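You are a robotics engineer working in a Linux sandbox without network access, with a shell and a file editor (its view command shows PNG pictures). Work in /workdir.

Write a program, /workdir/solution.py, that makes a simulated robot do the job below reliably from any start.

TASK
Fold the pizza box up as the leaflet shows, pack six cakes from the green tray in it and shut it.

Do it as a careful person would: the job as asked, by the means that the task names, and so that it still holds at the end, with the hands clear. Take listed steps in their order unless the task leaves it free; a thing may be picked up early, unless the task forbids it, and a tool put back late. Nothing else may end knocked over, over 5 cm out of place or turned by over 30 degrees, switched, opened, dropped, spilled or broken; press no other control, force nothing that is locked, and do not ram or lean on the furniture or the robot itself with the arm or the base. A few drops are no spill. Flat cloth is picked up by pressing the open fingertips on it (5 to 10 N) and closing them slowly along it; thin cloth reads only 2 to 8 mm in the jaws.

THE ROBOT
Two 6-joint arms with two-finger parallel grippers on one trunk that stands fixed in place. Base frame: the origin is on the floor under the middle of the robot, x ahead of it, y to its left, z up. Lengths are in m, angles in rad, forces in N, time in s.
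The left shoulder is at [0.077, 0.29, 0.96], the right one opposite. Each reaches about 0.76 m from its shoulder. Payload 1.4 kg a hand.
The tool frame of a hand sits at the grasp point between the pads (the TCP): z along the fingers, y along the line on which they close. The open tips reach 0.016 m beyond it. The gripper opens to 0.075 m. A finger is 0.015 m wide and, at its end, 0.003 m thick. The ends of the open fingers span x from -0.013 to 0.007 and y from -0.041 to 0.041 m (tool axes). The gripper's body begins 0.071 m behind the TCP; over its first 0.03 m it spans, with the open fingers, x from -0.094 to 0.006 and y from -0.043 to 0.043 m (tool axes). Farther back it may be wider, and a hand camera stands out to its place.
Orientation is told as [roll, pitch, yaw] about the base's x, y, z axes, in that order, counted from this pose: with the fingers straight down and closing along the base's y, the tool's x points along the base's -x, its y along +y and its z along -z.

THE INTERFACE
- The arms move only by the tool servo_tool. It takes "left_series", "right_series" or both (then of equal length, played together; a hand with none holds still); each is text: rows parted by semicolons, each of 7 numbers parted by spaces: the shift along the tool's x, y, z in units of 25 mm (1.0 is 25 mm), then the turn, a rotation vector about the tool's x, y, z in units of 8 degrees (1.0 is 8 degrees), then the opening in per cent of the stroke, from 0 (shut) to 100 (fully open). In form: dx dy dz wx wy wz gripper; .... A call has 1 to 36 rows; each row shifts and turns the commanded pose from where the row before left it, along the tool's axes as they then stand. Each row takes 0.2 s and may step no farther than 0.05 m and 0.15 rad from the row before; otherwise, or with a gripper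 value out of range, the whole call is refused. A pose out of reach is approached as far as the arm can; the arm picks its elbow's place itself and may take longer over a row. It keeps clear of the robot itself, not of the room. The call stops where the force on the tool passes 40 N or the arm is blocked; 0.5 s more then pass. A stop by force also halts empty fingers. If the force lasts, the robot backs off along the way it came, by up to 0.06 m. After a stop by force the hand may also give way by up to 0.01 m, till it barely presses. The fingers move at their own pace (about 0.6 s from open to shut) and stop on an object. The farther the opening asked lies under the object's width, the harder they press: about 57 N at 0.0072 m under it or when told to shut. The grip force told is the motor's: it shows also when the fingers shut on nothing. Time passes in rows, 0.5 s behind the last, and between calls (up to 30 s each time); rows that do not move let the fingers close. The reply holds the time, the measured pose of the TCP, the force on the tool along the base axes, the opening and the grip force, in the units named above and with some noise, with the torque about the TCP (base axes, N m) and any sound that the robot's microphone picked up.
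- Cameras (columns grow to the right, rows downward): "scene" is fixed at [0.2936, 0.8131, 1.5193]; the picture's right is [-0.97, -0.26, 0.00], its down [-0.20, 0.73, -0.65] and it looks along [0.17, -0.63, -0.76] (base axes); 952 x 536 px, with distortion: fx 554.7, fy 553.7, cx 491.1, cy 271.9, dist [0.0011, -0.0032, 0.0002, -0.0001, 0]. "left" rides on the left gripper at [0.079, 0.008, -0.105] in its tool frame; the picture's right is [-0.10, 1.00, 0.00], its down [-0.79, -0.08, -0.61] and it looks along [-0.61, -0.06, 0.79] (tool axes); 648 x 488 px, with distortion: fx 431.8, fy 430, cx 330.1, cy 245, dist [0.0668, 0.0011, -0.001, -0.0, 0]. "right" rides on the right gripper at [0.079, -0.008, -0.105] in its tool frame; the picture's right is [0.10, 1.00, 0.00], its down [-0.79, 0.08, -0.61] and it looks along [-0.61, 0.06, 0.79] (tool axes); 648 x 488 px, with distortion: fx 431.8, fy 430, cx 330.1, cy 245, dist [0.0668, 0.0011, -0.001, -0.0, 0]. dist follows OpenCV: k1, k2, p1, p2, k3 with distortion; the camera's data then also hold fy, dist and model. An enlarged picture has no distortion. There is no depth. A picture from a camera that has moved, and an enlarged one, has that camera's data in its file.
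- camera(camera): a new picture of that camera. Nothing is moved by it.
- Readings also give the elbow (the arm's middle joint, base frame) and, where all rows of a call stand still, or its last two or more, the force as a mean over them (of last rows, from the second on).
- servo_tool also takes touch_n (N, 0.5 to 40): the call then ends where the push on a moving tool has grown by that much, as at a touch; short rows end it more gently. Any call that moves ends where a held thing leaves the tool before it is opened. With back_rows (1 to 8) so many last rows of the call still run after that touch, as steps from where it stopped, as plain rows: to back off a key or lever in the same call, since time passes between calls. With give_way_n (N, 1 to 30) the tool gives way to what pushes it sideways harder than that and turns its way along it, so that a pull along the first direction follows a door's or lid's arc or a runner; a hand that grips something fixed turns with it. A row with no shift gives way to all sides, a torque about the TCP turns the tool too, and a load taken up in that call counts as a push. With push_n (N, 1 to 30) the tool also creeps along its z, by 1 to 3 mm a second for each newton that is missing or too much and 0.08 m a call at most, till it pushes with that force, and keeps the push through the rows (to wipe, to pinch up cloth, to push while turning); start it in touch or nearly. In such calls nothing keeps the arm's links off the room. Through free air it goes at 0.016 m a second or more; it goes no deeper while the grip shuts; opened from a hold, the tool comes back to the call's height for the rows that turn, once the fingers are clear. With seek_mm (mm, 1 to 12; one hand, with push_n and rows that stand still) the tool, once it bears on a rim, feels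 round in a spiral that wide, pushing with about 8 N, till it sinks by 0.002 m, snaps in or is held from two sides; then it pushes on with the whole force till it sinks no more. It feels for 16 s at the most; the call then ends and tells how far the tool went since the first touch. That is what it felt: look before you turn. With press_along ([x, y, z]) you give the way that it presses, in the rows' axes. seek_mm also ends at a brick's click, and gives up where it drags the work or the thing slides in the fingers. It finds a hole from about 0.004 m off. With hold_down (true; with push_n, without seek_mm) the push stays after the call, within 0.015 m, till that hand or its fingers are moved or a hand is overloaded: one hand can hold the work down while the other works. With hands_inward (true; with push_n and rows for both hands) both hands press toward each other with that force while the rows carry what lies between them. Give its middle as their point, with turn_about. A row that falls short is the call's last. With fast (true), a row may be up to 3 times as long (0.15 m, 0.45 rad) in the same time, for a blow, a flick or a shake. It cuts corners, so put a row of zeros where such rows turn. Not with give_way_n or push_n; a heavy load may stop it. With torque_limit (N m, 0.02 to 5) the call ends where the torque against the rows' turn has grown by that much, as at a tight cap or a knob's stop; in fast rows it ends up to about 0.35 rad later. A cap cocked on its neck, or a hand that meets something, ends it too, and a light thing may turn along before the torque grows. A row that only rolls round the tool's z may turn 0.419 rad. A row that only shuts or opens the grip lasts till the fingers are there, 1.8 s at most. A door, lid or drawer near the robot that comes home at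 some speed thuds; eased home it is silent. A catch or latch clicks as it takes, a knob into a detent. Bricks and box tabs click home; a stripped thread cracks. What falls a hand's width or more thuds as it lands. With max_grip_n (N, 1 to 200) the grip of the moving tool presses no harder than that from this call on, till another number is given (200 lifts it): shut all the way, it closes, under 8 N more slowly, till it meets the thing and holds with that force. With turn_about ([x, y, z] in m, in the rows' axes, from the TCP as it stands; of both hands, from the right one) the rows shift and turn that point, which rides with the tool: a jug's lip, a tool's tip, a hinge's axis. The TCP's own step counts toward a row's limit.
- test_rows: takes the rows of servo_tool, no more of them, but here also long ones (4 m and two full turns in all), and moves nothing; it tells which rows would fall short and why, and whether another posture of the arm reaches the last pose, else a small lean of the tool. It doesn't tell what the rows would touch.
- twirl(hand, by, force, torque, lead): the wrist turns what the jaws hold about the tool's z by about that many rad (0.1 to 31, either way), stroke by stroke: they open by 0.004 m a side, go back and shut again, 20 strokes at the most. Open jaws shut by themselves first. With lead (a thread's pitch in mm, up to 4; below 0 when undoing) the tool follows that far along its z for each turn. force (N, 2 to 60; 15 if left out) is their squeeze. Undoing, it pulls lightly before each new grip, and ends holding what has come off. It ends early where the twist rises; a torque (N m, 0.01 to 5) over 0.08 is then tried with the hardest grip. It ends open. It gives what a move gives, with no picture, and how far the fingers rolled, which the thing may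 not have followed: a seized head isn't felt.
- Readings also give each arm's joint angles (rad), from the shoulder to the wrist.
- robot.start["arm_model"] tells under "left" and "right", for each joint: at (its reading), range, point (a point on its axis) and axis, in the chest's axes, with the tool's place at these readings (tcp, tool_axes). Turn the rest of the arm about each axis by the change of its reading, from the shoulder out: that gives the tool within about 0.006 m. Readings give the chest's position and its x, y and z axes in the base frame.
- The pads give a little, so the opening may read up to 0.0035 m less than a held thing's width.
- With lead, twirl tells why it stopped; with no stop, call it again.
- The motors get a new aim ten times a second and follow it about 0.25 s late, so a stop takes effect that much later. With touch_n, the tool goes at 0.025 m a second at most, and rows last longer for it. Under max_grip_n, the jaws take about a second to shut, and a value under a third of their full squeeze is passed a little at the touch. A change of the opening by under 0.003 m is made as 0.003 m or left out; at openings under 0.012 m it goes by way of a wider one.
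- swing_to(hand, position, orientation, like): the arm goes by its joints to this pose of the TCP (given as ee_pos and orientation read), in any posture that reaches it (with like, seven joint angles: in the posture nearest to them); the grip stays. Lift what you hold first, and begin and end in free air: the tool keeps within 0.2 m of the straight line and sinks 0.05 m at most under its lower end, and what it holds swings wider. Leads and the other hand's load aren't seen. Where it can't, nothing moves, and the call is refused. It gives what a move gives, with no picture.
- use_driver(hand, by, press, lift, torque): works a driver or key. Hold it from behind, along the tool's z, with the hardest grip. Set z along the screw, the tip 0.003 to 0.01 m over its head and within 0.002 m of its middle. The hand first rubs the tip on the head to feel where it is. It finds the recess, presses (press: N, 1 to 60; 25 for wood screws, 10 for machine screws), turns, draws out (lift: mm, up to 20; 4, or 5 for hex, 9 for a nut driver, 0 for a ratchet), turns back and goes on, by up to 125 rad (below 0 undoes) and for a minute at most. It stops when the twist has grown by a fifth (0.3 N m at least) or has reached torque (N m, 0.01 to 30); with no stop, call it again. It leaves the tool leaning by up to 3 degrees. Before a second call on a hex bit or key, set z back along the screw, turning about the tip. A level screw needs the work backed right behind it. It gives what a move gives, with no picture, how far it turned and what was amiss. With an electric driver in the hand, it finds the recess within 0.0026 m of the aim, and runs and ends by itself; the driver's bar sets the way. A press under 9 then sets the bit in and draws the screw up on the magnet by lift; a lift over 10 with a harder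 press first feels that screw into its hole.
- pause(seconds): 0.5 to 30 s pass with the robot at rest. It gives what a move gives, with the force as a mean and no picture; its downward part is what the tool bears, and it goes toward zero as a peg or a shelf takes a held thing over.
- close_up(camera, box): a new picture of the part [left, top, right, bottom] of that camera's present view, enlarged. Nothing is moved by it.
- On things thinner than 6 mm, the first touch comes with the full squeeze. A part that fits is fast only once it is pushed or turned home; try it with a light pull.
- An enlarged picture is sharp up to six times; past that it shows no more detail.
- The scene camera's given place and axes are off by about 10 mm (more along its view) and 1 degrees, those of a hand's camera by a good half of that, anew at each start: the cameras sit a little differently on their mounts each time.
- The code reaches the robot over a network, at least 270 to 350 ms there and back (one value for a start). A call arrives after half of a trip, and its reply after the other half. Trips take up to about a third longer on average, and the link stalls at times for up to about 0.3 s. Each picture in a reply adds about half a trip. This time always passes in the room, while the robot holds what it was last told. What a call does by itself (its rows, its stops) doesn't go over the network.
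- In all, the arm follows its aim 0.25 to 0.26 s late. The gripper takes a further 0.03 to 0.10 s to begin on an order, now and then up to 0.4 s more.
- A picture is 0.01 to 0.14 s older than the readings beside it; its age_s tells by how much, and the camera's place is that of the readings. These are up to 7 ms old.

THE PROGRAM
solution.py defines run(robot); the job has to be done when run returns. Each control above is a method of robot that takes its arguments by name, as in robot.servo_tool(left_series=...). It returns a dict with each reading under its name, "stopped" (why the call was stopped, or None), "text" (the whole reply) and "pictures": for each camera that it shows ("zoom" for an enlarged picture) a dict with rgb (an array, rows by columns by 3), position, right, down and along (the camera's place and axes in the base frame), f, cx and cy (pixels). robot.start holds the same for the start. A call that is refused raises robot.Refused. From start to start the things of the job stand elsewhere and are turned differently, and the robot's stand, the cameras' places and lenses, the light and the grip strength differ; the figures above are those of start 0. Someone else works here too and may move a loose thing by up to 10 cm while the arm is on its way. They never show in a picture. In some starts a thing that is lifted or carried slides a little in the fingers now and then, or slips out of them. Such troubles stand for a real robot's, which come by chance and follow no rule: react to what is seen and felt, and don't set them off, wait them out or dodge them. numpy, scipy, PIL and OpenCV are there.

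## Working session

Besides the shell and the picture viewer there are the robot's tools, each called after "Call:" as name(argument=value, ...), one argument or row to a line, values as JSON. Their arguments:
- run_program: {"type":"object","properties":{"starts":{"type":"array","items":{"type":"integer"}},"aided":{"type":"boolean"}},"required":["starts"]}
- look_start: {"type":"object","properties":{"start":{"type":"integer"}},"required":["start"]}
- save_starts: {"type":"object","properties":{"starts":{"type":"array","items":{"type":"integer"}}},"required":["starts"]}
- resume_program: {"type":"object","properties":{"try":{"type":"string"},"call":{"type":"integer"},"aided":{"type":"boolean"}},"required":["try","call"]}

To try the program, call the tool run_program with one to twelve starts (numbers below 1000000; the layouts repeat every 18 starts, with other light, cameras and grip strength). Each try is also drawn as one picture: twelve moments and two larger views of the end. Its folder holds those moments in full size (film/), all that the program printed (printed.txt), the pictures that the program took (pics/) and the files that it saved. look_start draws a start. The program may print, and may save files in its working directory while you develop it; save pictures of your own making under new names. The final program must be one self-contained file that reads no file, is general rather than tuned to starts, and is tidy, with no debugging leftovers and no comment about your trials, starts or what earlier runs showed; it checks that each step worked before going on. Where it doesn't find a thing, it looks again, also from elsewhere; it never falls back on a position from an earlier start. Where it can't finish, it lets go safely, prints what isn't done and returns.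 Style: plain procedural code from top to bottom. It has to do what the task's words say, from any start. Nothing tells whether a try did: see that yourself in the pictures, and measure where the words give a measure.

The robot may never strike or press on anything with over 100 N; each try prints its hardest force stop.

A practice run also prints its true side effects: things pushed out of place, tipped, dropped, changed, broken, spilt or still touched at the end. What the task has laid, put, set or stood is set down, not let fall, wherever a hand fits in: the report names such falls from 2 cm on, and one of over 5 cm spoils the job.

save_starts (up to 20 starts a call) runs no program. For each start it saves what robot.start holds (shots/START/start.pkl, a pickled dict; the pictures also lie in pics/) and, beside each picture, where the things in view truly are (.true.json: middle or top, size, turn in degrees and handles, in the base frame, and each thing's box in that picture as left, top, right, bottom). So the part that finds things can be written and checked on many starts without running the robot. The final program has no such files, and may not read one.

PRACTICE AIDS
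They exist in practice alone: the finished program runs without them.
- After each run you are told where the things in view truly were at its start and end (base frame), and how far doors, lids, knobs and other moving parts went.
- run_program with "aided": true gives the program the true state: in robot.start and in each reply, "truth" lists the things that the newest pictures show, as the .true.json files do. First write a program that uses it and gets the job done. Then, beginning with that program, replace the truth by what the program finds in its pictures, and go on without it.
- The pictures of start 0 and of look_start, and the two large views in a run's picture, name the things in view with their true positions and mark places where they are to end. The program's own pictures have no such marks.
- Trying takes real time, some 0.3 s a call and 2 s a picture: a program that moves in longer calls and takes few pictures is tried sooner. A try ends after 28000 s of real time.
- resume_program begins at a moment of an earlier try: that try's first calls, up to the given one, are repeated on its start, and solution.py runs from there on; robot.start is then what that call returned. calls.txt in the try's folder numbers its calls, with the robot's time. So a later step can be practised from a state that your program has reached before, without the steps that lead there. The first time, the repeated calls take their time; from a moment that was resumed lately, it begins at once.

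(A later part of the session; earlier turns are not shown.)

```bash
cd /workdir && ls dev && wc -l dev/*.py && cat dev/mk.sh && cat dev/kin.py dev/card.py
```

```text
act.py
card.py
dbg.py
e16.py
e17.py
e18.py
geo.py
kin.py
lay.py
lg.py
mk.sh
mock.py
mot.py
old
ov.py
plan.py
see.py
sheet.py
two.py
util.py
  129 dev/act.py
   81 dev/card.py
  104 dev/dbg.py
    5 dev/e16.py
    6 dev/e17.py
   14 dev/e18.py
   17 dev/geo.py
   64 dev/kin.py
   13 dev/lay.py
    6 dev/lg.py
   45 dev/mock.py
  127 dev/mot.py
   22 dev/ov.py
   12 dev/plan.py
  213 dev/see.py
   14 dev/sheet.py
  265 dev/two.py
   19 dev/util.py
 1156 total
#!/bin/bash
cd /workdir; cat dev/kin.py dev/card.py dev/see.py dev/mot.py dev/act.py dev/dbg.py dev/two.py dev/$1 > solution.py; python3 -m py_compile solution.py
import itertools
import numpy as np
import cv2
from scipy.optimize import least_squares
from scipy.spatial.distance import cdist
from scipy.spatial.transform import Rotation

HANDS = ('left', 'right')
SHOULDER = {'left': np.array([0.06, 0.3, 0.96]), 'right': np.array([0.06, -0.3, 0.96])}
UP = np.array([0.0, 0.0, 1.0])
DOWN = np.diag([-1.0, 1.0, -1.0])
TIP = np.array([0.0, 0.0, 0.016])
WRIST = np.array([-0.0441, 0.0, -0.1825])
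STIFFNESS = np.array([80.0, 80.0, 80.0, 10.0, 10.0, 10.0])


def turned(vector):
    return cv2.Rodrigues(np.asarray(vector, float))[0]


def rot(axis, degrees):
    return turned(unit(axis) * np.radians(degrees))


def cross(a, b):
    return np.array([a[1] * b[2] - a[2] * b[1], a[2] * b[0] - a[0] * b[2], a[0] * b[1] - a[1] * b[0]])


def unit(v):
    return np.asarray(v, float) / np.linalg.norm(v)


def joints(hand, tip, R):
    """Joint angles for a fingertip pose, and the least margin to a limit (negative: out of reach)."""
    w = tip + R @ WRIST - SHOULDER[hand]
    turn = np.arctan2(w[1], w[0])
    out = np.array([np.cos(turn), np.sin(turn), 0.0])
    pitch = np.arctan2(R[:, 2] @ out, R[2, 2]) % (2 * np.pi)
    swing = np.arcsin(np.clip(R[:, 2] @ cross(UP, out), -1, 1))
    axis = np.sin(pitch) * UP - np.cos(pitch) * out
    roll = np.arctan2(axis @ R[:, 1], -axis @ R[:, 0])
    r, h = w @ out - 0.02 - 0.074 * np.sin(pitch), w[2] - 0.074 * np.cos(pitch)
    span = np.hypot(r, h)
    bend = np.arccos(np.clip((span ** 2 - 0.264 ** 2 - 0.2522 ** 2) / (2 * 0.264 * 0.2522), -1, 1))
    lift = np.arctan2(r, h) - np.arctan2(0.2522 * np.sin(bend), 0.264 + 0.2522 * np.cos(bend))
    elbow = bend + 0.2405
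    wrist = pitch - lift - elbow
    margin = min(2.059 - lift, 3.054 - elbow, 1.535 - abs(wrist), 1.535 - abs(swing), 2.059 - abs(roll), (0.5162 - span) * 8)
    return np.array([turn, lift, elbow, wrist, swing, roll]), margin


def chain(hand, q):
    """Fingertip pose, joint places and joint axes for the given joint angles."""
    out = np.array([np.cos(q[0]), np.sin(q[0]), 0.0])
    side = cross(UP, out)
    points = [SHOULDER[hand], SHOULDER[hand] + 0.02 * out]
    for length, angle in [(0.264, q[1]), (0.2522, q[1] + q[2] - 0.2405), (0.074, q[1] + q[2] + q[3])]:
        along = np.sin(angle) * out + np.cos(angle) * UP
        points.append(points[-1] + length * along)
    axis = cross(along, side)
    z = np.cos(q[4]) * along + np.sin(q[4]) * side
    x = -np.cos(q[5]) * axis + np.sin(q[5]) * cross(axis, z)
    R = np.array([x, cross(z, x), z]).T
    return points[-1] - R @ WRIST, R, np.array(points + points[-1:]), np.array([UP, side, side, side, axis, z])


TABLE = 0.74
HALF_CARD = 0.0015


def blank():
    """Panels of the flat blank as name: (parent, outline in m). An outline starts with its hinge and runs anticlockwise.
    The box frame has u across the blank, v from the front wall to the lid and z up."""
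    panels = {
        'base': (None, [(-101.5, -81.5), (101.5, -81.5), (101.5, 81.5), (-101.5, 81.5)]),
        'front wall': ('base', [(101.5, -81.5), (-101.5, -81.5), (-101.5, -132.5), (101.5, -132.5)]),
        'wall top': ('front wall', [(97.3, -132.5), (-97.3, -132.5), (-97.1, -139.5), (97.1, -139.5)]),
        'inner wall': ('wall top', [(97.1, -139.5), (-97.1, -139.5), (-95.1, -188), (-73, -188), (-71.4, -191), (-39.8, -191), (-38, -188),
                                    (38, -188), (39.8, -191), (71.4, -191), (73, -188), (95.1, -188)]),
        'back wall': ('base', [(-101.5, 81.5), (101.5, 81.5), (101.5, 132.5), (-101.5, 132.5)]),
        'lid': ('back wall', [(-97.5, 132.5), (97.5, 132.5), (97.5, 285.8), (-97.5, 285.8)]),
        'lid flap': ('lid', [(-92, 285.8), (92, 285.8), (80.7, 328.8), (-80.7, 328.8)])}
    for name, parent, outline in [
            ('side', 'base', [(101.5, 78.3), (101.5, -78.3), (152.4, -78.3), (152.4, 78.3)]),
            ('front ear', 'side', [(150.6, -78.3), (104.8, -78.3), (104.8, -136.5), (140, -136.5), (150.6, -117)]),
            ('back ear', 'side', [(104.8, 78.3), (150.6, 78.3), (150.6, 117), (140, 136.5), (104.8, 136.5)]),
            ('wing', 'lid', [(97.5, 279), (97.5, 137.8), (104.7, 139), (113, 144), (124, 156), (140.6, 186), (140.6, 262)])]:
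        mirrored = [(-u, v) for u, v in outline[1::-1] + outline[:1:-1]]
        for where, points in (('far ', outline), ('near ', mirrored)):
            panels[where + name] = (where + parent if parent == 'side' else parent, points)
    return {name: (parent, np.array([(u / 1000, v / 1000, HALF_CARD) for u, v in points])) for name, (parent, points) in panels.items()}


PANELS = blank()


def inside(outline, points):
    hull = outline if len(outline) < 12 else outline[[0, 1, 2, -1]]
    edges = np.roll(hull, -1, 0) - hull
    d = points[:, None] - hull
    return (edges[:, 0] * d[..., 1] - edges[:, 1] * d[..., 0] > 0).all(1)


def rims():
    """Points along the cut edges, the direction into the card at each, and its panel."""
    slots = [np.array([(u, -0.0735, HALF_CARD), (u + 0.0365, -0.0735, HALF_CARD), (u + 0.0365, -0.0785, HALF_CARD), (u, -0.0785, HALF_CARD)])
             for u in (-0.074, 0.0375)]
    points = []
    for name, outline in [(name, outline) for name, (_, outline) in PANELS.items()] + [('base', slot) for slot in slots]:
        others = [o for other, (_, o) in PANELS.items() if other != name]
        for a, b in zip(outline, np.roll(outline, -1, 0)):
            n, inward = int(np.linalg.norm(b - a) / 0.005), np.cross(UP, unit(b - a))
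            points += [(p, inward, NAMES.index(name)) for p in (a + (b - a) * (k + 0.5) / n for k in range(n))
                       if not any(inside(o, (p - 0.001 * inward)[None])[0] for o in others)]
    return [np.array(column) for column in zip(*points)]


NAMES = list(PANELS)
BOUNDS = [np.array([end(outline, 0) for _, outline in PANELS.values()]) for end in (np.min, np.max)]
RIM, RIM_INWARD, RIM_PANEL = rims()

# What is estimated from pictures: the box's place (x, y, turn), its hinge angles (degrees), each arm's errors
# (joint offsets, shift of its base, its camera's seat), the scene camera's seat and the wobble of one view.
X = {'box': np.zeros(3), 'left': np.zeros(15), 'right': np.zeros(15), 'scene': np.zeros(6), 'wobble': np.zeros(6),
     **{name: np.zeros(1) for name in NAMES[1:]}}


def box_frame():
    return np.array([*X['box'][:2], TABLE]), turned(UP * X['box'][2])


def panel_frames(angles={}):
    """Turn and shift that take each panel from the flat blank to where it is, or would be with these hinge angles."""
    frames = {'base': box_frame()[::-1]}
    for name in NAMES[1:]:
        parent, outline = PANELS[name]
        A, a = frames[parent]
        R = rot(outline[1] - outline[0], angles.get(name, X[name][0]))
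        frames[name] = A @ R, a + A @ (outline[0] - R @ outline[0])
    return [np.array(column) for column in zip(*frames.values())]


def placed(points, panels):
    turns, shifts = panel_frames()
    return np.einsum('nij,nj->ni', turns[panels], points) + shifts[panels]
```

```bash
cd /workdir && cat dev/mot.py dev/act.py
```

```text
S = {}
FRICTION = np.array([0.0035, 0.015, 0.011, 0.012, 0.009, 0.008])
FLEX = np.array([0.0005, 0.0005, 0.00025])


def pose(tip, R, grip=0.0, push=(0, 0, 0), twist=(0, 0, 0)):
    """What a hand is to do: fingertip place, axes, opening (m), and the force and torque it is to exert."""
    return np.array(tip, float), R, grip, np.array([*push, *twist], float)


def measured(hand):
    return true_pose(hand, *read_pose(S['reply'], hand))


def resync(hand, grip):
    S['aim', hand] = pose(*measured(hand), grip)
    S['sent', hand] = read_pose(S['reply'], hand)
    S['slack', hand] = np.zeros(6)


def begin(robot):
    S['robot'], S['reply'] = robot, robot.start
    for hand in HANDS:
        resync(hand, min(0.075, robot.start[hand + '_grip_width']))


def readings(hand, aim):
    """The joint readings at which the hand truly is at this pose, and their margin to a limit."""
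    q, margin = joints(hand, aim[0] - X[hand][6:9], aim[1])
    q = q - X[hand][:6]
    return q, min(margin + 0.1, joints(hand, *chain(hand, q)[:2])[1])


def strained(hand, aim, slack=0.0):
    """The pose to ask of the soft arm so that it comes to `aim` and pushes as wanted there."""
    q = readings(hand, (aim[0] + FLEX * aim[3][:3], aim[1]))[0]
    tip, _, points, axes = chain(hand, q)
    torque = np.cross(axes, tip - points) @ aim[3][:3] + axes @ aim[3][3:]
    return pose(*chain(hand, q + torque / STIFFNESS + slack)[:2], aim[2])


def command(hand, aim):
    moved = readings(hand, aim)[0] - readings(hand, S['aim', hand])[0]
    S['slack', hand] = np.clip(S['slack', hand] + 3 * moved, -FRICTION, FRICTION)
    return strained(hand, aim, S['slack', hand])[:2]


def between(a, b, step, turn):
    w = Rotation.from_matrix(a[1].T @ b[1]).as_rotvec()
    n = int(np.ceil(max(1e-6, np.linalg.norm(b[0] - a[0]) / step, np.linalg.norm(w) / turn, np.linalg.norm(b[3][:3] - a[3][:3]) / 3)))
    return [(a[0] + (b[0] - a[0]) * k, a[1] @ Rotation.from_rotvec(w * k).as_matrix(), a[2] + (b[2] - a[2]) * k, a[3] + (b[3] - a[3]) * k)
            for k in np.arange(1, n + 1) / n]


def through(hand, poses, step=0.03, turn=0.1):
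    poses = [S['aim', hand], *poses]
    return [p for a, b in zip(poses, poses[1:]) for p in between(a, b, step, turn)]


def row(hand, aim):
    (a, A), (b, B) = S['sent', hand], command(hand, aim)
    shift = A.T @ (b - B @ TIP - a + A @ TIP)
    turn = Rotation.from_matrix(A.T @ B).as_rotvec()
    part = min(1.0, 0.049 / max(np.linalg.norm(shift), 1e-9), 0.148 / max(np.linalg.norm(turn), 1e-9))
    B = A @ Rotation.from_rotvec(turn * part).as_matrix()
    S['sent', hand], S['aim', hand] = (a - A @ TIP + A @ shift * part + B @ TIP, B), aim
    return ' '.join('%.5f' % x for x in [*shift * part / 0.025, *np.degrees(turn * part) / 8, np.clip(aim[2] / 0.00075, 0, 100)])


def play(paths, **options):
    """Runs the hands along their lists of poses; False if the robot stopped or fell short."""
    n = max(len(path) for path in paths.values())
    paths = {hand: path + path[-1:] * (n - len(path)) for hand, path in paths.items()}
    check(paths)
    for i in range(0, n, 36):
        series = {hand + '_series': ';'.join(row(hand, aim) for aim in path[i:i + 36]) for hand, path in paths.items()}
        reply = S['reply'] = S['robot'].servo_tool(**series, **options)
        log()
        if reply['stopped'] or 'commanded pose' in reply['text'] or 'out of reach' in reply['text']:
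            for hand in paths:
                if reply['stopped'] or hand + ' hand' in reply['text']:
                    resync(hand, S['aim', hand][2])
            return False
    return True


def go(hand, *poses, step=0.03, turn=0.1, wait=0, **options):
    return play({hand: through(hand, poses, step, turn) + [poses[-1]] * wait}, **options)


FINGER_BALLS = [(-0.003, 0.003, -0.006, 0.006), (-0.012, 0.007, -0.03, 0.011), (-0.012, 0.012, -0.062, 0.016), (-0.04, 0.01, -0.062, 0.014),
                (-0.072, 0.01, -0.075, 0.013), (-0.01, 0.025, -0.095, 0.018), (-0.075, 0.025, -0.095, 0.018)]
HAND_BALLS = [(x, y, -0.105, 0.021) for x in (-0.014, -0.074) for y in (-0.024, 0.024)] + [
    (-0.044, 0, -0.135, 0.032), (-0.044, 0, -0.17, 0.034), (0.087, 0, -0.13, 0.024), (0.04, 0, -0.135, 0.01)]


def spheres(hand, aim):
    """Balls (x, y, z, radius) that cover the arm at this pose, from the fingertips to the shoulder."""
    tip, R, gap = aim[:3]
    _, _, points, axes = chain(hand, joints(hand, tip, R)[0])
    balls = np.array([(x, side * (y + gap / 2), z, r) for x, y, z, r in FINGER_BALLS for side in (-1, 1)] + HAND_BALLS)
    balls[:, :3] = tip + balls[:, :3] @ R.T
    arm = [points[4] + axes[4] * 0.05 * np.sign(axes[4] @ (points[1] - points[0] + UP * 0.02))]
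    arm += [points[k] + (points[k - 1] - points[k]) * (i + 1) / n for k, n in ((4, 2), (3, 6), (2, 6)) for i in range(n)]
    return np.vstack([balls, np.c_[arm, np.full(len(arm), 0.036)]])


def claimed(hand, aim):
    """The balls where the robot takes the arm to be when it is sent to this pose."""
    return spheres(hand, strained(hand, aim))


def apart(a, b):
    return (cdist(a[:, :3], b[:, :3]) - a[:, 3:] - b[:, 3]).min()


def off_card(balls, frames=None):
    turns, shifts = frames or panel_frames()
    local = np.einsum('kji,nkj->nki', turns, balls[:, None, :3] - shifts)
    return (np.linalg.norm(local - np.clip(local, *BOUNDS), axis=2) - balls[:, 3:]).min()


def off_trunk(balls, rise=0.0):
    """The room between the balls and the trunk's front plate, also while they rise by so much."""
    return (np.hypot(np.maximum(balls[:, 0] - 0.16, 0), np.maximum(abs(balls[:, 2] + rise / 2 - 0.865) - 0.025 - rise / 2, 0)) - balls[:, 3])[:-8].min()


GAZE = unit([-0.36, 0.0, 0.93])
EYE = np.array([0.079, 0.0, -0.121])
OPEN = 0.075
PARK = {'left': np.array([0.2, 0.56, 1.0]), 'right': np.array([0.28, -0.3, 0.92])}


def facing(x):
    """Axes of an upright tool whose x points this way."""
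    return np.array([unit(x), cross(-UP, unit(x)), -UP]).T


def outward(hand, point):
    return unit((point - SHOULDER[hand]) * [1, 1, 0])


def on_box(u, v, z=0.0):
    origin, B = box_frame()
    return origin + B @ [u, v, z]


def margin(hand, *poses):
    return min(readings(hand, aim)[1] for aim in poses)


def eased(hand, aim, pivot=None):
    """The pose, leaned toward the shoulder about its tip or a pivot as far as the arm needs to reach it."""
    pivot = aim[0] if pivot is None else pivot
    turns = [rot(cross(outward(hand, aim[0]), UP), lean) for lean in range(0, 62, 2)]
    poses = [(pivot + T @ (aim[0] - pivot), T @ aim[1], *aim[2:]) for T in turns]
    return next((p for p in poses if margin(hand, p) > 0.05), aim)


def viewing(hand, point, R, distance=0.3):
    return eased(hand, pose(point - R @ (EYE + GAZE * distance), R, OPEN), point)


def other(hand):
    return HANDS[hand == 'left']


def raised(hand, aim, height):
    return eased(hand, pose([*aim[0][:2], max(aim[0][2], TABLE + height)], aim[1], aim[2]))


def parked(hand):
    return pose(PARK[hand], facing(-outward(hand, PARK[hand])), S['aim', hand][2])


def route(hand, aim):
    """A way through free air to this pose, and the room that it leaves beyond what is needed."""
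    start, rest, frames = pose(*S['aim', hand][:3]), claimed(other(hand), S['aim', other(hand)]), panel_frames()

    def room(p):
        balls = spheres(hand, p)
        return np.array([apart(claimed(hand, p), rest) - 0.04, off_card(balls, frames) - 0.025, off_trunk(balls) - 0.015,
                         (balls[:, 2] - balls[:, 3]).min() - TABLE - 0.05, margin(hand, p) * 0.1])

    excused = np.minimum(np.minimum(room(start), room(aim)) - 0.003, 0)
    best = -np.inf, None
    for stops in [[]] + [[raised(hand, p, height) for p in (start, aim)] for height in (0.15, 0.22, 0.3)] + [
            [raised(hand, start, height), parked(hand), raised(hand, aim, height)] for height in (0.1, 0.3)]:
        q = [joints(hand, *p[:2])[0] for p in [start, *stops, aim]]
        way = [pose(*chain(hand, a + (b - a) * k)[:2], aim[2]) for a, b in zip(q, q[1:])
               for k in np.linspace(0, 1, 2 + int(np.linalg.norm((b - a) * [1.3, 1.3, 1, 1, 1, 1]) / 0.13))[1:]]
        best = max(best, (min((room(p) - excused).min() for p in way), way), key=lambda option: option[0])
        if best[0] >= 0:
            break
    return best[::-1]


def park(hand):
    go(hand, *route(hand, parked(hand))[0], step=0.045, turn=0.145)


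def make_room(hand, aim, needed=False):
    """Parks the other arm if it is idle and in the way of this pose."""
    idle = S['aim', other(hand)]
    if not idle[3].any() and (needed or apart(claimed(hand, aim), claimed(other(hand), idle)) < 0.033):
        park(other(hand))


def travel(hand, aim, *then, **options):
    """Goes to a pose through free air, and on through further poses in straight lines."""
    make_room(hand, aim, route(hand, aim)[1] < 0)
    way, room = route(hand, aim)
    if room < -0.005: print('  tight route', hand, round(room * 1000))
    return go(hand, *way, *then, step=0.045, turn=0.145, **options)


def picture(name):
    reply = {**S['reply'], **S['robot'].camera(camera=name)}
    logpic(name, reply)
    return reply


def zoomed(point, size):
    """An enlarged view of the scene camera round this point."""
    x, y = project(S['scene'], point)
    half = size * S['scene']['f'] / np.linalg.norm(point - S['scene']['position'])
    box = np.clip([x - 1.77 * half, y - half, x + 1.77 * half, y + half], 0, [951, 535] * 2)
    reply = {**S['reply'], **S['robot'].close_up(camera='scene', box=box.astype(int).tolist())}
    logpic('zoom', reply)
    return view_of('scene', reply['pictures']['zoom'], reply)


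def survey(hand, shots, scene=None):
    """Calibrates an arm from pictures of the box, each given as (u, v, roll, lean sideways, lean to the shoulder)."""
    replies = []
    for u, v, roll, sideways, back in shots:
        point = on_box(u / 1000, v / 1000)
        out = outward(hand, point)
        aim = viewing(hand, point, rot(out, sideways) @ rot(cross(out, UP), back) @ rot(UP, roll) @ facing(-out))
        if aim[0][0] > 0.26 and travel(hand, aim, wait=1):
            replies.append(picture(hand))
    quality = calibrate(hand, replies, scene)
    S['aim', hand] = pose(*measured(hand), OPEN)
    print('calibrated', hand, len(replies), round(quality, 2), np.round(X[hand] * 1000))
    return quality


def crease(name, place):
    """A point on the table under a panel's hinge, the way from its parent to it, and its width."""
    outline = PANELS[name][1]
    along = unit(outline[1] - outline[0])
    out = cross(UP, along)
    point = (outline[0] + outline[1]) / 2 + np.abs(along) * place
    return on_box(*point[:2]), box_frame()[1] @ out, ((outline - outline[0]) @ out).max()
```

```bash
cd /workdir && cat dev/two.py dev/dbg.py dev/e17.py
```

```text
SPRINGBACK = [0, 13, 17, 29, 40, 54, 71, 102, 119, 144, 165], [0, 0, 3, 10, 16, 24, 34, 51, 63, 82, 95]
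CREASE_MOMENT = 1.3


class Trouble(Exception):
    pass


def springs_back(name, peak):
    X[name] = np.maximum(X[name], np.interp(peak, *SPRINGBACK))


def lift(hand, height=0.075):
    aim = pose(*S['aim', hand][:3])
    above = raised(hand, aim, max(height, aim[0][2] - TABLE + 0.04))
    make_room(hand, above)
    go(hand, aim, above)


def hovering(hand, aim, distance=0.08):
    return eased(hand, pose(aim[0] - aim[1][:, 2] * distance, *aim[1:3]))


def hardest(hand, aim, direction):
    """The hardest push this way that the soft arm gives at this pose without taking itself for blocked."""
    (a, A, *_), (b, B, *_) = (strained(hand, pose(*aim[:3], unit(direction) * force)) for force in (0, 10))
    return unit(direction) * min(18.0, 1.0 / np.linalg.norm(b - a), 3.6 / Rotation.from_matrix(A.T @ B).magnitude())


def stances(hand, spots, against):
    """Poses in which the shut fingers can press on the card at these spots, each with its merit."""
    frames, found = panel_frames(), []
    for u, v in spots:
        point = on_box(u, v, 0.003)
        out = outward(hand, point)
        for back, sideways, roll in itertools.product((-15, 0, 15, 28, 40), (-30, -15, 0, 15, 30), range(-100, 101, 40)):
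            aim = pose(point, rot(cross(out, UP), back) @ rot(out, sideways) @ rot(UP, roll) @ facing(-out))
            reach = margin(hand, aim)
            if reach > 0.05:
                balls = spheres(hand, aim)
                room = min(off_card(balls[2:], frames), 0.015) + min(off_trunk(balls, 0.1), 0.02) + min((balls[14:, 2] - balls[14:, 3]).min() - TABLE, 0.05)
                if room > 0.06:
                    aim = pose(*aim[:3], against + hardest(hand, aim, -UP))
                    found.append((min(reach, 0.25) * 0.15 - np.hypot(back, sideways) * 0.0002 + 2 * room - 0.003 * aim[3][2], aim))
    return found


def team_up(works, spots, against):
    """The best pair of a work, given as (hand, merit, poses, particulars), and a hold for the other hand."""
    pairs = []
    for hand in {work[0] for work in works}:
        holder = other(hand)
        holds = [(merit, aim, claimed(holder, raised(holder, aim, 0.075)), claimed(holder, aim)) for merit, aim in stances(holder, spots, against)]
        rated = [(merit + min(margin(hand, *poses), 0.2) * 0.3, poses, how) for worker, merit, poses, how in works if worker == hand]
        for merit, poses, how in sorted(rated, key=lambda work: -work[0])[:14]:
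            waiting, busy = claimed(hand, poses[0]), np.vstack([claimed(hand, p) for p in poses])
            merit += 2 * min(min(off_trunk(spheres(hand, p), 0.05) for p in poses), 0.02)
            for worth, aim, over, down in holds:
                spin = max(abs(cross(p[0] - aim[0], p[3])[2]) for p in poses)
                room = min(apart(over, waiting), apart(down, busy), 0.045)
                pairs.append((merit + worth + 3 * room - 0.2 * max(spin - 0.25, 0), hand, how, aim, poses))
    _, hand, how, aim, poses = max(pairs, key=lambda pair: pair[0])
    plan_info(hand, how, aim, poses)
    return hand, how, aim, poses[0]


def press(hand, aim):
    go(hand, raised(hand, aim, 0.018))
    return go(hand, pose(*aim[:3]), pose(*aim[:3], UP * aim[3][2] * 0.7), aim, step=0.006)


def get_ready(works, spots, against=np.zeros(3)):
    """Brings both hands over their places and looks; returns the working hand, the particulars of its work and the hold."""
    hand, how, stance, first = team_up(works, spots, against)
    travel(hand, first)
    travel(other(hand), raised(other(hand), stance, 0.075))
    look()
    return hand, how, stance


def section(name, place, sign, sideways):
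    """An upright plane across a crease of the base: a point under the crease, the way outward, the axes of a tool that closes in it."""
    outline = PANELS[name][1]
    along = unit(outline[1] - outline[0])
    out = box_frame()[1] @ cross(UP, along)
    R = rot(out, sideways) @ facing(sign * cross(out, UP))
    return on_box(*((outline[0] + outline[1]) / 2 + np.abs(along) * place)[:2], max(-0.006 * R[2, 0], 0.01 * R[2, 0])), out, R


def finger(plane, s, z, push=0.0, down=0.0, gap=0.07, lean=4.0, which=1):
    """The pose that has the outer fingertip (or the inner one) at s beyond the crease and z over the table, and pushes inward and down."""
    point, out, R = plane
    T = rot(cross(UP, out), lean)
    return pose(point + out * s + UP * z - which * T @ out * gap / 2, T @ R, gap, -out * push - UP * down)


def fingertip(hand, plane, which=1):
    """Where that fingertip has got to in the plane."""
    point, out, _ = plane
    tip, R = measured(hand)
    tip = tip - FLEX * S['aim', hand][3][:3] + which * R[:, 1] * np.sign(R[:, 1] @ out) * S['reply'][hand + '_grip_width'] / 2
    return np.array([out, UP]) @ (tip - point)


def catch_path(plane, width, force, resistance):
    """Carries a flap's edge up by friction."""
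    path = []
    for a in np.radians(np.cumsum([0, 0] + [2 * (0.051 / width) ** 0.5] * 14 + [3.5] * 6)):
        along, across = force * np.cos(a), resistance * min(1, 0.12 + a / 0.24)
        path.append(finger(plane, width * np.cos(a), width * np.sin(a), along * np.cos(a) + across * np.sin(a), along * np.sin(a) - across * np.cos(a)))
    return path


def sweep_pose(plane, width, angle, resistance):
    """Holds a flap at this angle: up to upright with the finger's face behind its edge, from there with the tip on its back."""
    a = np.radians(angle)
    depth = np.interp(angle, [90, 130], [0.014, 0.009])
    if angle <= 90:
        push = resistance * np.interp(angle, [20, 90], [1.6, 1])
        return finger(plane, width * np.cos(a) + 0.001, max(0.002, width * np.sin(a) - depth), push, (push * np.sin(a) - resistance) * np.cos(a),
                      np.interp(angle, [50, 90], [0.07, 0.03]))
    radius, force = width - depth, resistance * width / (width - depth)
    return finger(plane, radius * np.cos(a) + HALF_CARD * np.sin(a), HALF_CARD + radius * np.sin(a) - HALF_CARD * np.cos(a),
                  force * np.sin(a), -force * np.cos(a), 0.03)


def last_push(hand, plane, width, peak, resistance):
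    """A side that is to stay upright has to be pressed hard against its stop."""
    aim = sweep_pose(plane, width, peak, resistance)
    return pose(*aim[:3], hardest(hand, aim, aim[3][:3] - UP)) if peak > 130 else aim


def raise_flap(hands, name, width, peak, force, places, spots):
    """Raises a flap that is hinged on the base while the other hand holds the base down."""
    resistance = CREASE_MOMENT * np.linalg.norm(np.diff(PANELS[name][1][:2], axis=0)) / width
    works = []
    for hand, *how in itertools.product(hands, places, (-1, 1), range(-36, 37, 6)):
        plane = section(name, *how)
        poses = [eased(hand, finger(plane, width + 0.01, 0.08)), *catch_path(plane, width, force, resistance)[1::7]]
        works.append((hand, -0.001 * abs(how[2]) - 0.1 * abs(how[0]), poses + [sweep_pose(plane, width, 90, resistance), last_push(hand, plane, width, peak, resistance)], how))
    hand, how, stance = get_ready(works, spots, plane[1] * force * 0.45)
    point, out, R = plane = section(name, *how)
    press(other(hand), stance)
    edge = width * np.cos(np.radians(X[name][0]))
    go(hand, finger(plane, edge + 0.01, 0.015))
    go(hand, finger(plane, edge + 0.01, 0), finger(plane, edge + 0.01, 0, 0, 4), step=0.006, wait=1)
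    plane = point + UP * np.clip(fingertip(hand, plane)[1], -0.006, 0.008), out, R; info('table', hand, plane)
    if X[name][0] < np.degrees(0.012 / width):
        go(hand, finger(plane, edge, 0, 3, 2), finger(plane, edge, 0, force, 2), step=0.005, wait=2); info('edge', hand, plane)
        plane = plane[0] + out * np.clip(fingertip(hand, plane)[0] - edge, -0.006, 0.006), out, R
        play({hand: catch_path(plane, width, force, resistance)}); info('carried', hand, plane)
        s, z = fingertip(hand, plane)
        if np.hypot(s, z) < width - 0.009:
            return False
        springs_back(name, np.degrees(np.arctan2(z, s)))
        edge = width * np.cos(np.radians(X[name][0]))
        go(hand, finger(plane, s + 0.004, z + 0.004), finger(plane, edge + 0.012, z), finger(plane, edge + 0.012, max(0.002, width * np.sin(np.radians(X[name][0])) - 0.014)), step=0.02)
        info('again', hand, plane)
    now = X[name][0]
    go(hand, *(sweep_pose(plane, width, a, resistance * min(1, 0.1 + (a - now) / 25)) for a in np.linspace(now, peak - 6, 24)),
       last_push(hand, plane, width, peak, resistance), step=0.02, wait=3)
    s, z = fingertip(hand, plane)
    reached = np.degrees(np.arctan2(z - HALF_CARD, s) - HALF_CARD / width); info('reached %.0f F%.0f' % (reached, np.linalg.norm(S['aim', hand][3])), hand, plane)
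    springs_back(name, reached)
    now = X[name][0]
    go(hand, *(sweep_pose(plane, width, a, resistance * k) for a, k in zip(np.linspace(reached, min(now, 90), 6), np.linspace(1, 0, 6))),
       finger(plane, width * np.cos(np.radians(now)) + 0.014, width * np.sin(np.radians(now)) - 0.008, gap=0.04))
    return True


def let_go():
    for hand in sorted(HANDS, key=lambda hand: -S['aim', hand][3][2]):
        lift(hand)


def fold_side(where):
    sign = 1 if where == 'near' else -1
    for attempt in range(3):
        done = raise_flap(HANDS, where + ' side', 0.0509, 144, 11, (-0.045, -0.015, 0.015), [(sign * u, v) for u in (0.055,) for v in (-0.06, -0.035, -0.01, 0.015)])
        let_go(); true_angles(); show(where + ' %s' % done)
        if done:
            return


def grasping(name, point, R, gap, angles):
    """The pose of a hand that holds a panel by its faces; point and axes are told for the flat blank."""
    turns, shifts = panel_frames(angles)
    k = NAMES.index(name)
    return pose(turns[k] @ point + shifts[k], turns[k] @ R, gap)


def bend_tab(hands, name, point, into, peak, spots):
    """Takes an ear or a wing by its faces, the fingers pointing about this way along it, and turns it in about its crease."""
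    now, outline = X[name][0], PANELS[name][1]
    axis = unit(outline[1] - outline[0])
    works = []
    for hand, sign, ahead, tilt in itertools.product(hands, (-1, 1), (0, -12, 12, 24), (0, -12, 12, 24)):
        R = rot(UP, tilt * np.sign(into @ axis)) @ np.array([cross(sign * UP, into), sign * UP, into]).T
        spot = point + cross(UP, axis) * 0.004 * np.sign(R[:, 0] @ cross(UP, axis))
        first = grasping(name, spot, rot(axis, ahead) @ R, 0.035, {})
        poses = [hovering(hand, first, 0.06), first] + [grasping(name, spot, R, 0, {name: a}) for a in np.linspace(now + max(ahead, 0), peak, 6)]
        works.append((hand, -0.0005 * (abs(ahead) + abs(tilt)), poses, (spot, R, ahead, tilt)))
    hand, (spot, R, ahead, _), stance = get_ready(works, spots)
    press(other(hand), stance)
    now = X[name][0]
    first = grasping(name, spot, rot(axis, ahead) @ R, 0.035, {})
    go(hand, hovering(hand, first, 0.04), first, step=0.02, wait=1)
    go(hand, grasping(name, spot, R, 0, {name: now + max(ahead, 0)}), wait=3); show('grip', [hand])
    go(hand, *(grasping(name, spot, R, 0, {name: a}) for a in np.linspace(now + max(ahead, 0), peak, 20)), turn=0.14, wait=2); show('peak', [hand])
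    springs_back(name, peak)
    go(hand, *(grasping(name, spot, R, 0, {name: a}) for a in np.linspace(peak, X[name][0], 8)), turn=0.14)
    go(hand, grasping(name, spot, R, 0.025, {}), wait=2)
    let_go(); true_angles(); show(name)


def fold_ear(where, end):
    u, v = (1 if where == 'far' else -1), (1 if end == 'back' else -1)
    spots = [(-u * 0.07, -0.17), (-u * 0.03, -0.17)] if end == 'front' else [(-u * 0.04, -0.035), (0, -0.035)]
    bend_tab(['left'], '%s %s ear' % (where, end), np.array([u * 0.127, v * 0.116, HALF_CARD]), np.array([-u, 0.0, 0.0]), 148, spots)


def raise_front():
    for attempt in range(3):
        done = raise_flap(HANDS, 'front wall', 0.1065, 96, 8, (-0.02, 0, 0.02), [(u, 0.025) for u in (-0.04, -0.015, 0.015, 0.04)])
        let_go(); true_angles(); show('front %s' % done)
        if done:
            return


def roll_pose(plane, fold):
    """Holds the inner wall folded over by this angle with the inner finger; from level on, the outer one backs the front wall."""
    f, top, radius = np.radians(fold), np.radians(min(0.8 * fold, 90)), 0.035
    s = 0.002 - 0.007 * np.sin(top) - radius * np.sin(f) + HALF_CARD * np.cos(f) + 0.003 * max(np.cos(f), 0)
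    z = 0.0525 + 0.007 * np.cos(top) + radius * np.cos(f) + HALF_CARD * np.sin(f)
    lean = np.interp(fold, [90, 160], [15, 0])
    gap = (0.0035 - s) / np.cos(np.radians(lean)) + np.interp(fold, [0, 80, 110], [0.025, 0.012, 0])
    return finger(plane, s, z, np.interp(fold, [0, 20, 50, 85, 130], [3, 5, 3.5, 0.5, 3]), np.interp(fold, [10, 50, 90, 135, 172], [0, 5, 7.5, 6, 2]), gap, lean, -1)


def roll_path(plane):
    """Pushes the front wall upright by the edge of the inner wall, and the inner wall over and down."""
    now, width = X['front wall'][0], 0.1065
    path = [finger(plane, width * np.cos(np.radians(now)) + 0.022, width * np.sin(np.radians(now)) - 0.018, 0, 0, 0.025, 15, -1)]
    for a in np.radians(np.linspace(now, 85, 8)):
        path.append(finger(plane, width * np.cos(a) + 0.004, width * np.sin(a) - 0.014, 3.0 * (np.degrees(a) - now) / (85 - now), 0, 0.025, 15, -1))
    return path + [roll_pose(plane, fold) for fold in np.linspace(0, 172, 26)]


def roll_front():
    works = []
    for hand, *how in itertools.product(HANDS, (-0.03, 0, 0.03), (-1, 1), range(-42, 43, 6)):
        path = roll_path(section('front wall', *how))
        works.append((hand, -0.0007 * abs(how[2]) - 0.1 * abs(how[0]), [raised(hand, path[0], 0.12)] + path[::5] + path[-1:], how))
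    hand, how, stance = get_ready(works, [(u, v) for u in (-0.05, 0, 0.05) for v in (0.02, 0.04)], box_frame()[1][:, 1] * -2)
    plane = section('front wall', *how)
    press(other(hand), stance)
    path = roll_path(plane)
    go(hand, raised(hand, path[0], 0.12), path[0], wait=1); info('behind', hand, plane, -1)
    for i in range(1, len(path), 4):
        play({hand: path[i:i + 4]}); info('roll %.0f' % (S['reply'][hand + '_grip_width'] * 1000), hand, plane, -1)
    go(hand, finger(plane, -0.0035, 0.016, 3, 0, 0, 0, 0), wait=6, max_grip_n=35); info('shut %.1f' % (S['reply'][hand + '_grip_width'] * 1000), hand, plane, -1)
    go(hand, finger(plane, -0.0035, 0.016, 0, 0, 0.03, 0, 0), wait=3, max_grip_n=200); info('open', hand, plane, -1)
    lift(hand, 0.13); let_go(); true_angles(); show('rolled')


import pickle, copy
LOG = []
STRICT = True
PICS = []
np.set_printoptions(suppress=True, linewidth=200)
def dump():
    pickle.dump(dict(LOG=LOG, PICS=PICS), open('log.pkl', 'wb'))
def state():
    return copy.deepcopy(({k: v for k, v in S.items() if isinstance(k, tuple) or k == 'keep'}, X))
def log():
    r = S['reply']
    extra = [l for l in r['text'].split('\n') if not l.startswith(('time', 'left_', 'right_', 'chest', 'left joints', 'right joints', 'stops so far')) or 'stopped' in l]
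    if ''.join(extra): print('  >>', ' '.join(extra)[:260])
    if 'out of reach' in r['text']:
        S['short'] = S.get('short', 0) + 1
        if S['short'] > 3: raise SystemError('too many short rows')
    if r['stopped'] and STRICT:
        LOG.append(({k: v for k, v in r.items() if k != 'pictures'}, *state())); dump(); raise SystemError('stopped')
    LOG.append(({k: v for k, v in r.items() if k != 'pictures'}, *state())); dump()
def logpic(name, r):
    if 'truth' in r: S['reply'] = dict(S['reply'], truth=r['truth'])
    PICS.append((name, {k: v for k, v in r.items() if k != 'pictures'}, *state())); dump()
def truth():
    return {t['name'].replace('pizza box ', '').replace('left', 'near').replace('right', 'far').replace('lid wing', 'wing'): t for t in S['reply'].get('truth', []) if t['name'] != 'cake'}
def true_angles():
    if MOCK: return
    for n, t in truth().items():
        if n in X and 'now' in t: X[n] = np.array([float(t['now'])])
def show(tag='', hands=()):
    T = truth(); r = S['reply']; s = '%s t=%.0f' % (tag, r['time'] if 'time' in r else -1)
    if 'pizza box' in T:
        b = T['pizza box']; b = '%.0f,%.0f,%.0f/%s' % (*np.multiply(b['centre'][:2], 1000), b['yaw'], b['tilt'])
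        if b != S.get('shownbox'): s += ' box ' + b
        S['shownbox'] = b
    ab = lambda n: ''.join(w[0] for w in n.split()).upper()
    s += ' ' + ' '.join('%s=%.0f' % (ab(n), t['now']) for n, t in T.items() if 'now' in t and abs(t['now'] - S.get('shown' + n, 0)) > 1.4 and not S.update({'shown' + n: t['now']}))
    for h in hands:
        p, R = measured(h); o, B = box_frame(); a = S['aim', h]
        s += ' | %s d%s r%s F%s g%.0f' % (np.round(B.T @ (p - o) * 1000).astype(int), np.round(B.T @ (p - a[0]) * 1000).astype(int), np.round(B.T @ Rotation.from_matrix(R @ a[1].T).as_rotvec(degrees=True)).astype(int), np.round(B.T @ r[h + '_wrist_force']).astype(int), r[h + '_grip_width'] * 1000)
    print(s)
def at(uvz, R, g=0, push=(0, 0, 0)):
    o, B = box_frame()
    return pose(o + B @ np.array(uvz, float) / 1000, B @ R, g / 1000, B @ np.array(push, float))
def tool(yaw, lean_dir=0, lean=0):
    a = np.radians(lean_dir)
    return rot([-np.sin(a), np.cos(a), 0], lean) @ rot([0, 0, 1], yaw) @ DOWN
def setup(robot):
    begin(robot)
    S['scene'] = view_of('scene', robot.start['pictures']['scene'], robot.start)
    X['box'] = np.array([0.44, 0.18, 0.0]); search_box(S['scene'], 0.24, 0.9, 0.008)
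    refine([S['scene']], {'box': BOX_DOUBT, 'scene': SCENE_DOUBT}, (7, 4, 3))
    survey('left', [(0, -90, 0, 0, 15), (60, -60, -85, 0, 25), (-60, 40, -85, 0, -15), (0, 110, 0, 30, 0), (0, 60, 0, -30, 0), (60, 200, 85, 0, 25), (-60, 100, 85, 0, -15), (0, 260, 0, 0, 0)], S['scene'])
def peek(hand, uvz, R, zoom=True):
    p = on_box(*np.array(uvz) / 1000)
    travel(hand, viewing(hand, p, R), wait=1)
    if zoom: zoomed(on_box(0, 0.04), 0.2)
    r = picture(hand); true_angles()
    v = view_of(hand, r['pictures'][hand], r)
    search_box(v, 0.03, 0.12, 0.004); refine([v], {'box': BOX_DOUBT, 'wobble': WOBBLE}, (10, 6, 3))
    print('peek', np.round(X['box'] * [1000, 1000, 57.3], 1), np.round(support(v), 2)); X['wobble'] = np.zeros(6)
def resume(robot, run):
    import json
    D = pickle.load(open('/workdir/runs/%s/log.pkl' % run, 'rb'))
    r, St, Xs = min(D['LOG'], key=lambda l: abs(l[0]['time'] - robot.start['time']))
    print('resumed', r['time'], robot.start['time'])
    S.update(St); X.update(Xs); S['robot'], S['reply'] = robot, robot.start
    s0 = pickle.load(open('/workdir/shots/%s/start.pkl' % run.split('start')[1], 'rb'))
    S['scene'] = view_of('scene', s0['pictures']['scene'], s0); log()
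MOCK = False
def check(paths):
    if not MOCK: return
    n = max(len(p) for p in paths.values()); P = {h: paths.get(h, [S['aim', h]] * n) for h in HANDS}
    c = [apart(spheres('left', strained('left', a)), spheres('right', strained('right', b))) for a, b in zip(P['left'], P['right'])]
    if min(c) < 0.03: print('CLOSE %.0f at %d/%d' % (min(c) * 1000, np.argmin(c), n))
    for h, p in paths.items():
        m = [readings(h, a)[1] for a in p]
        if min(m) < 0.02: print('REACH', h, np.round(min(m), 2), np.argmin(m), n, np.round(joints(h, *p[np.argmin(m)][:2])[0], 2))
        low = min((C[14:, 2] - C[14:, 3]).min() for C in (spheres(h, a) for a in p)) - TABLE
        if low < 0.03: print('LOW', h, round(low * 1000))
        d = [off_card(spheres(h, a)[8:]) for a in p]
        if min(d) < 0.006: print('CARD', h, round(min(d) * 1000), np.argmin(d), n)
        plate = min(off_trunk(spheres(h, a)) for a in p)
        if plate < 0.015: print('PLATE', h, round(plate * 1000))
NOVISION = False
def plan_info(hand, how, aim, poses):
    if not MOCK and not S.get('verbose'): return
    h = other(hand); busy = np.vstack([spheres(hand, strained(hand, p)) for p in poses])
    hw = [round(float(x), 3) for x in how if np.ndim(x) == 0]
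    print('plan', hand, hw, 'm%.2f' % margin(hand, *poses), '| hold', np.round(box_frame()[1].T @ (aim[0] - on_box(0, 0)) * 1000).astype(int)[:2], 'lean%.0f' % np.degrees(np.arccos(-aim[1][2, 2])), 'm%.2f' % margin(h, aim), 'apart%.0f' % (apart(spheres(h, strained(h, aim)), busy) * 1000), 'card%.0f' % (off_card(spheres(h, aim)[2:]) * 1000), 'F%.0f' % aim[3][2])
def info(tag, hand, plane, which=1):
    if MOCK: return
    F = S['reply'][hand + '_wrist_force']
    show('%s %s F%s' % (tag, np.round(fingertip(hand, plane, which) * 1000).astype(int), np.round(np.array([plane[1], UP]) @ F).astype(int)))
def look():
    if MOCK: return
    views = []
    for h in HANDS:
        r = picture(h); true_angles(); views.append(view_of(h, r['pictures'][h], r))
    zoomed(on_box(0, 0.04, 0.03), 0.2); true_angles()
    b = truth()['pizza box']; t = np.array([*b['centre'][:2], np.radians(b['yaw'])]); t[2] = (t[2] + 1.57) % np.pi - 1.57
    X['box'] = t + S.get('gauge', [-0.004, -0.004, 0]); refine(views, {'box': np.array([0.003, 0.003, 0.02])}, (8, 5, 3))
    show('look %s %s' % (np.round((X['box'] - t) * [1000, 1000, 57.3], 1), np.round([support(v)[1] for v in views], 2)))


def run(robot):
    resume(robot, '024_start3'); true_angles(); S['verbose'] = True
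    fold_side('near'); fold_side('far'); fold_ear('near', 'front'); fold_ear('far', 'front')
    raise_front(); roll_front(); look()
```

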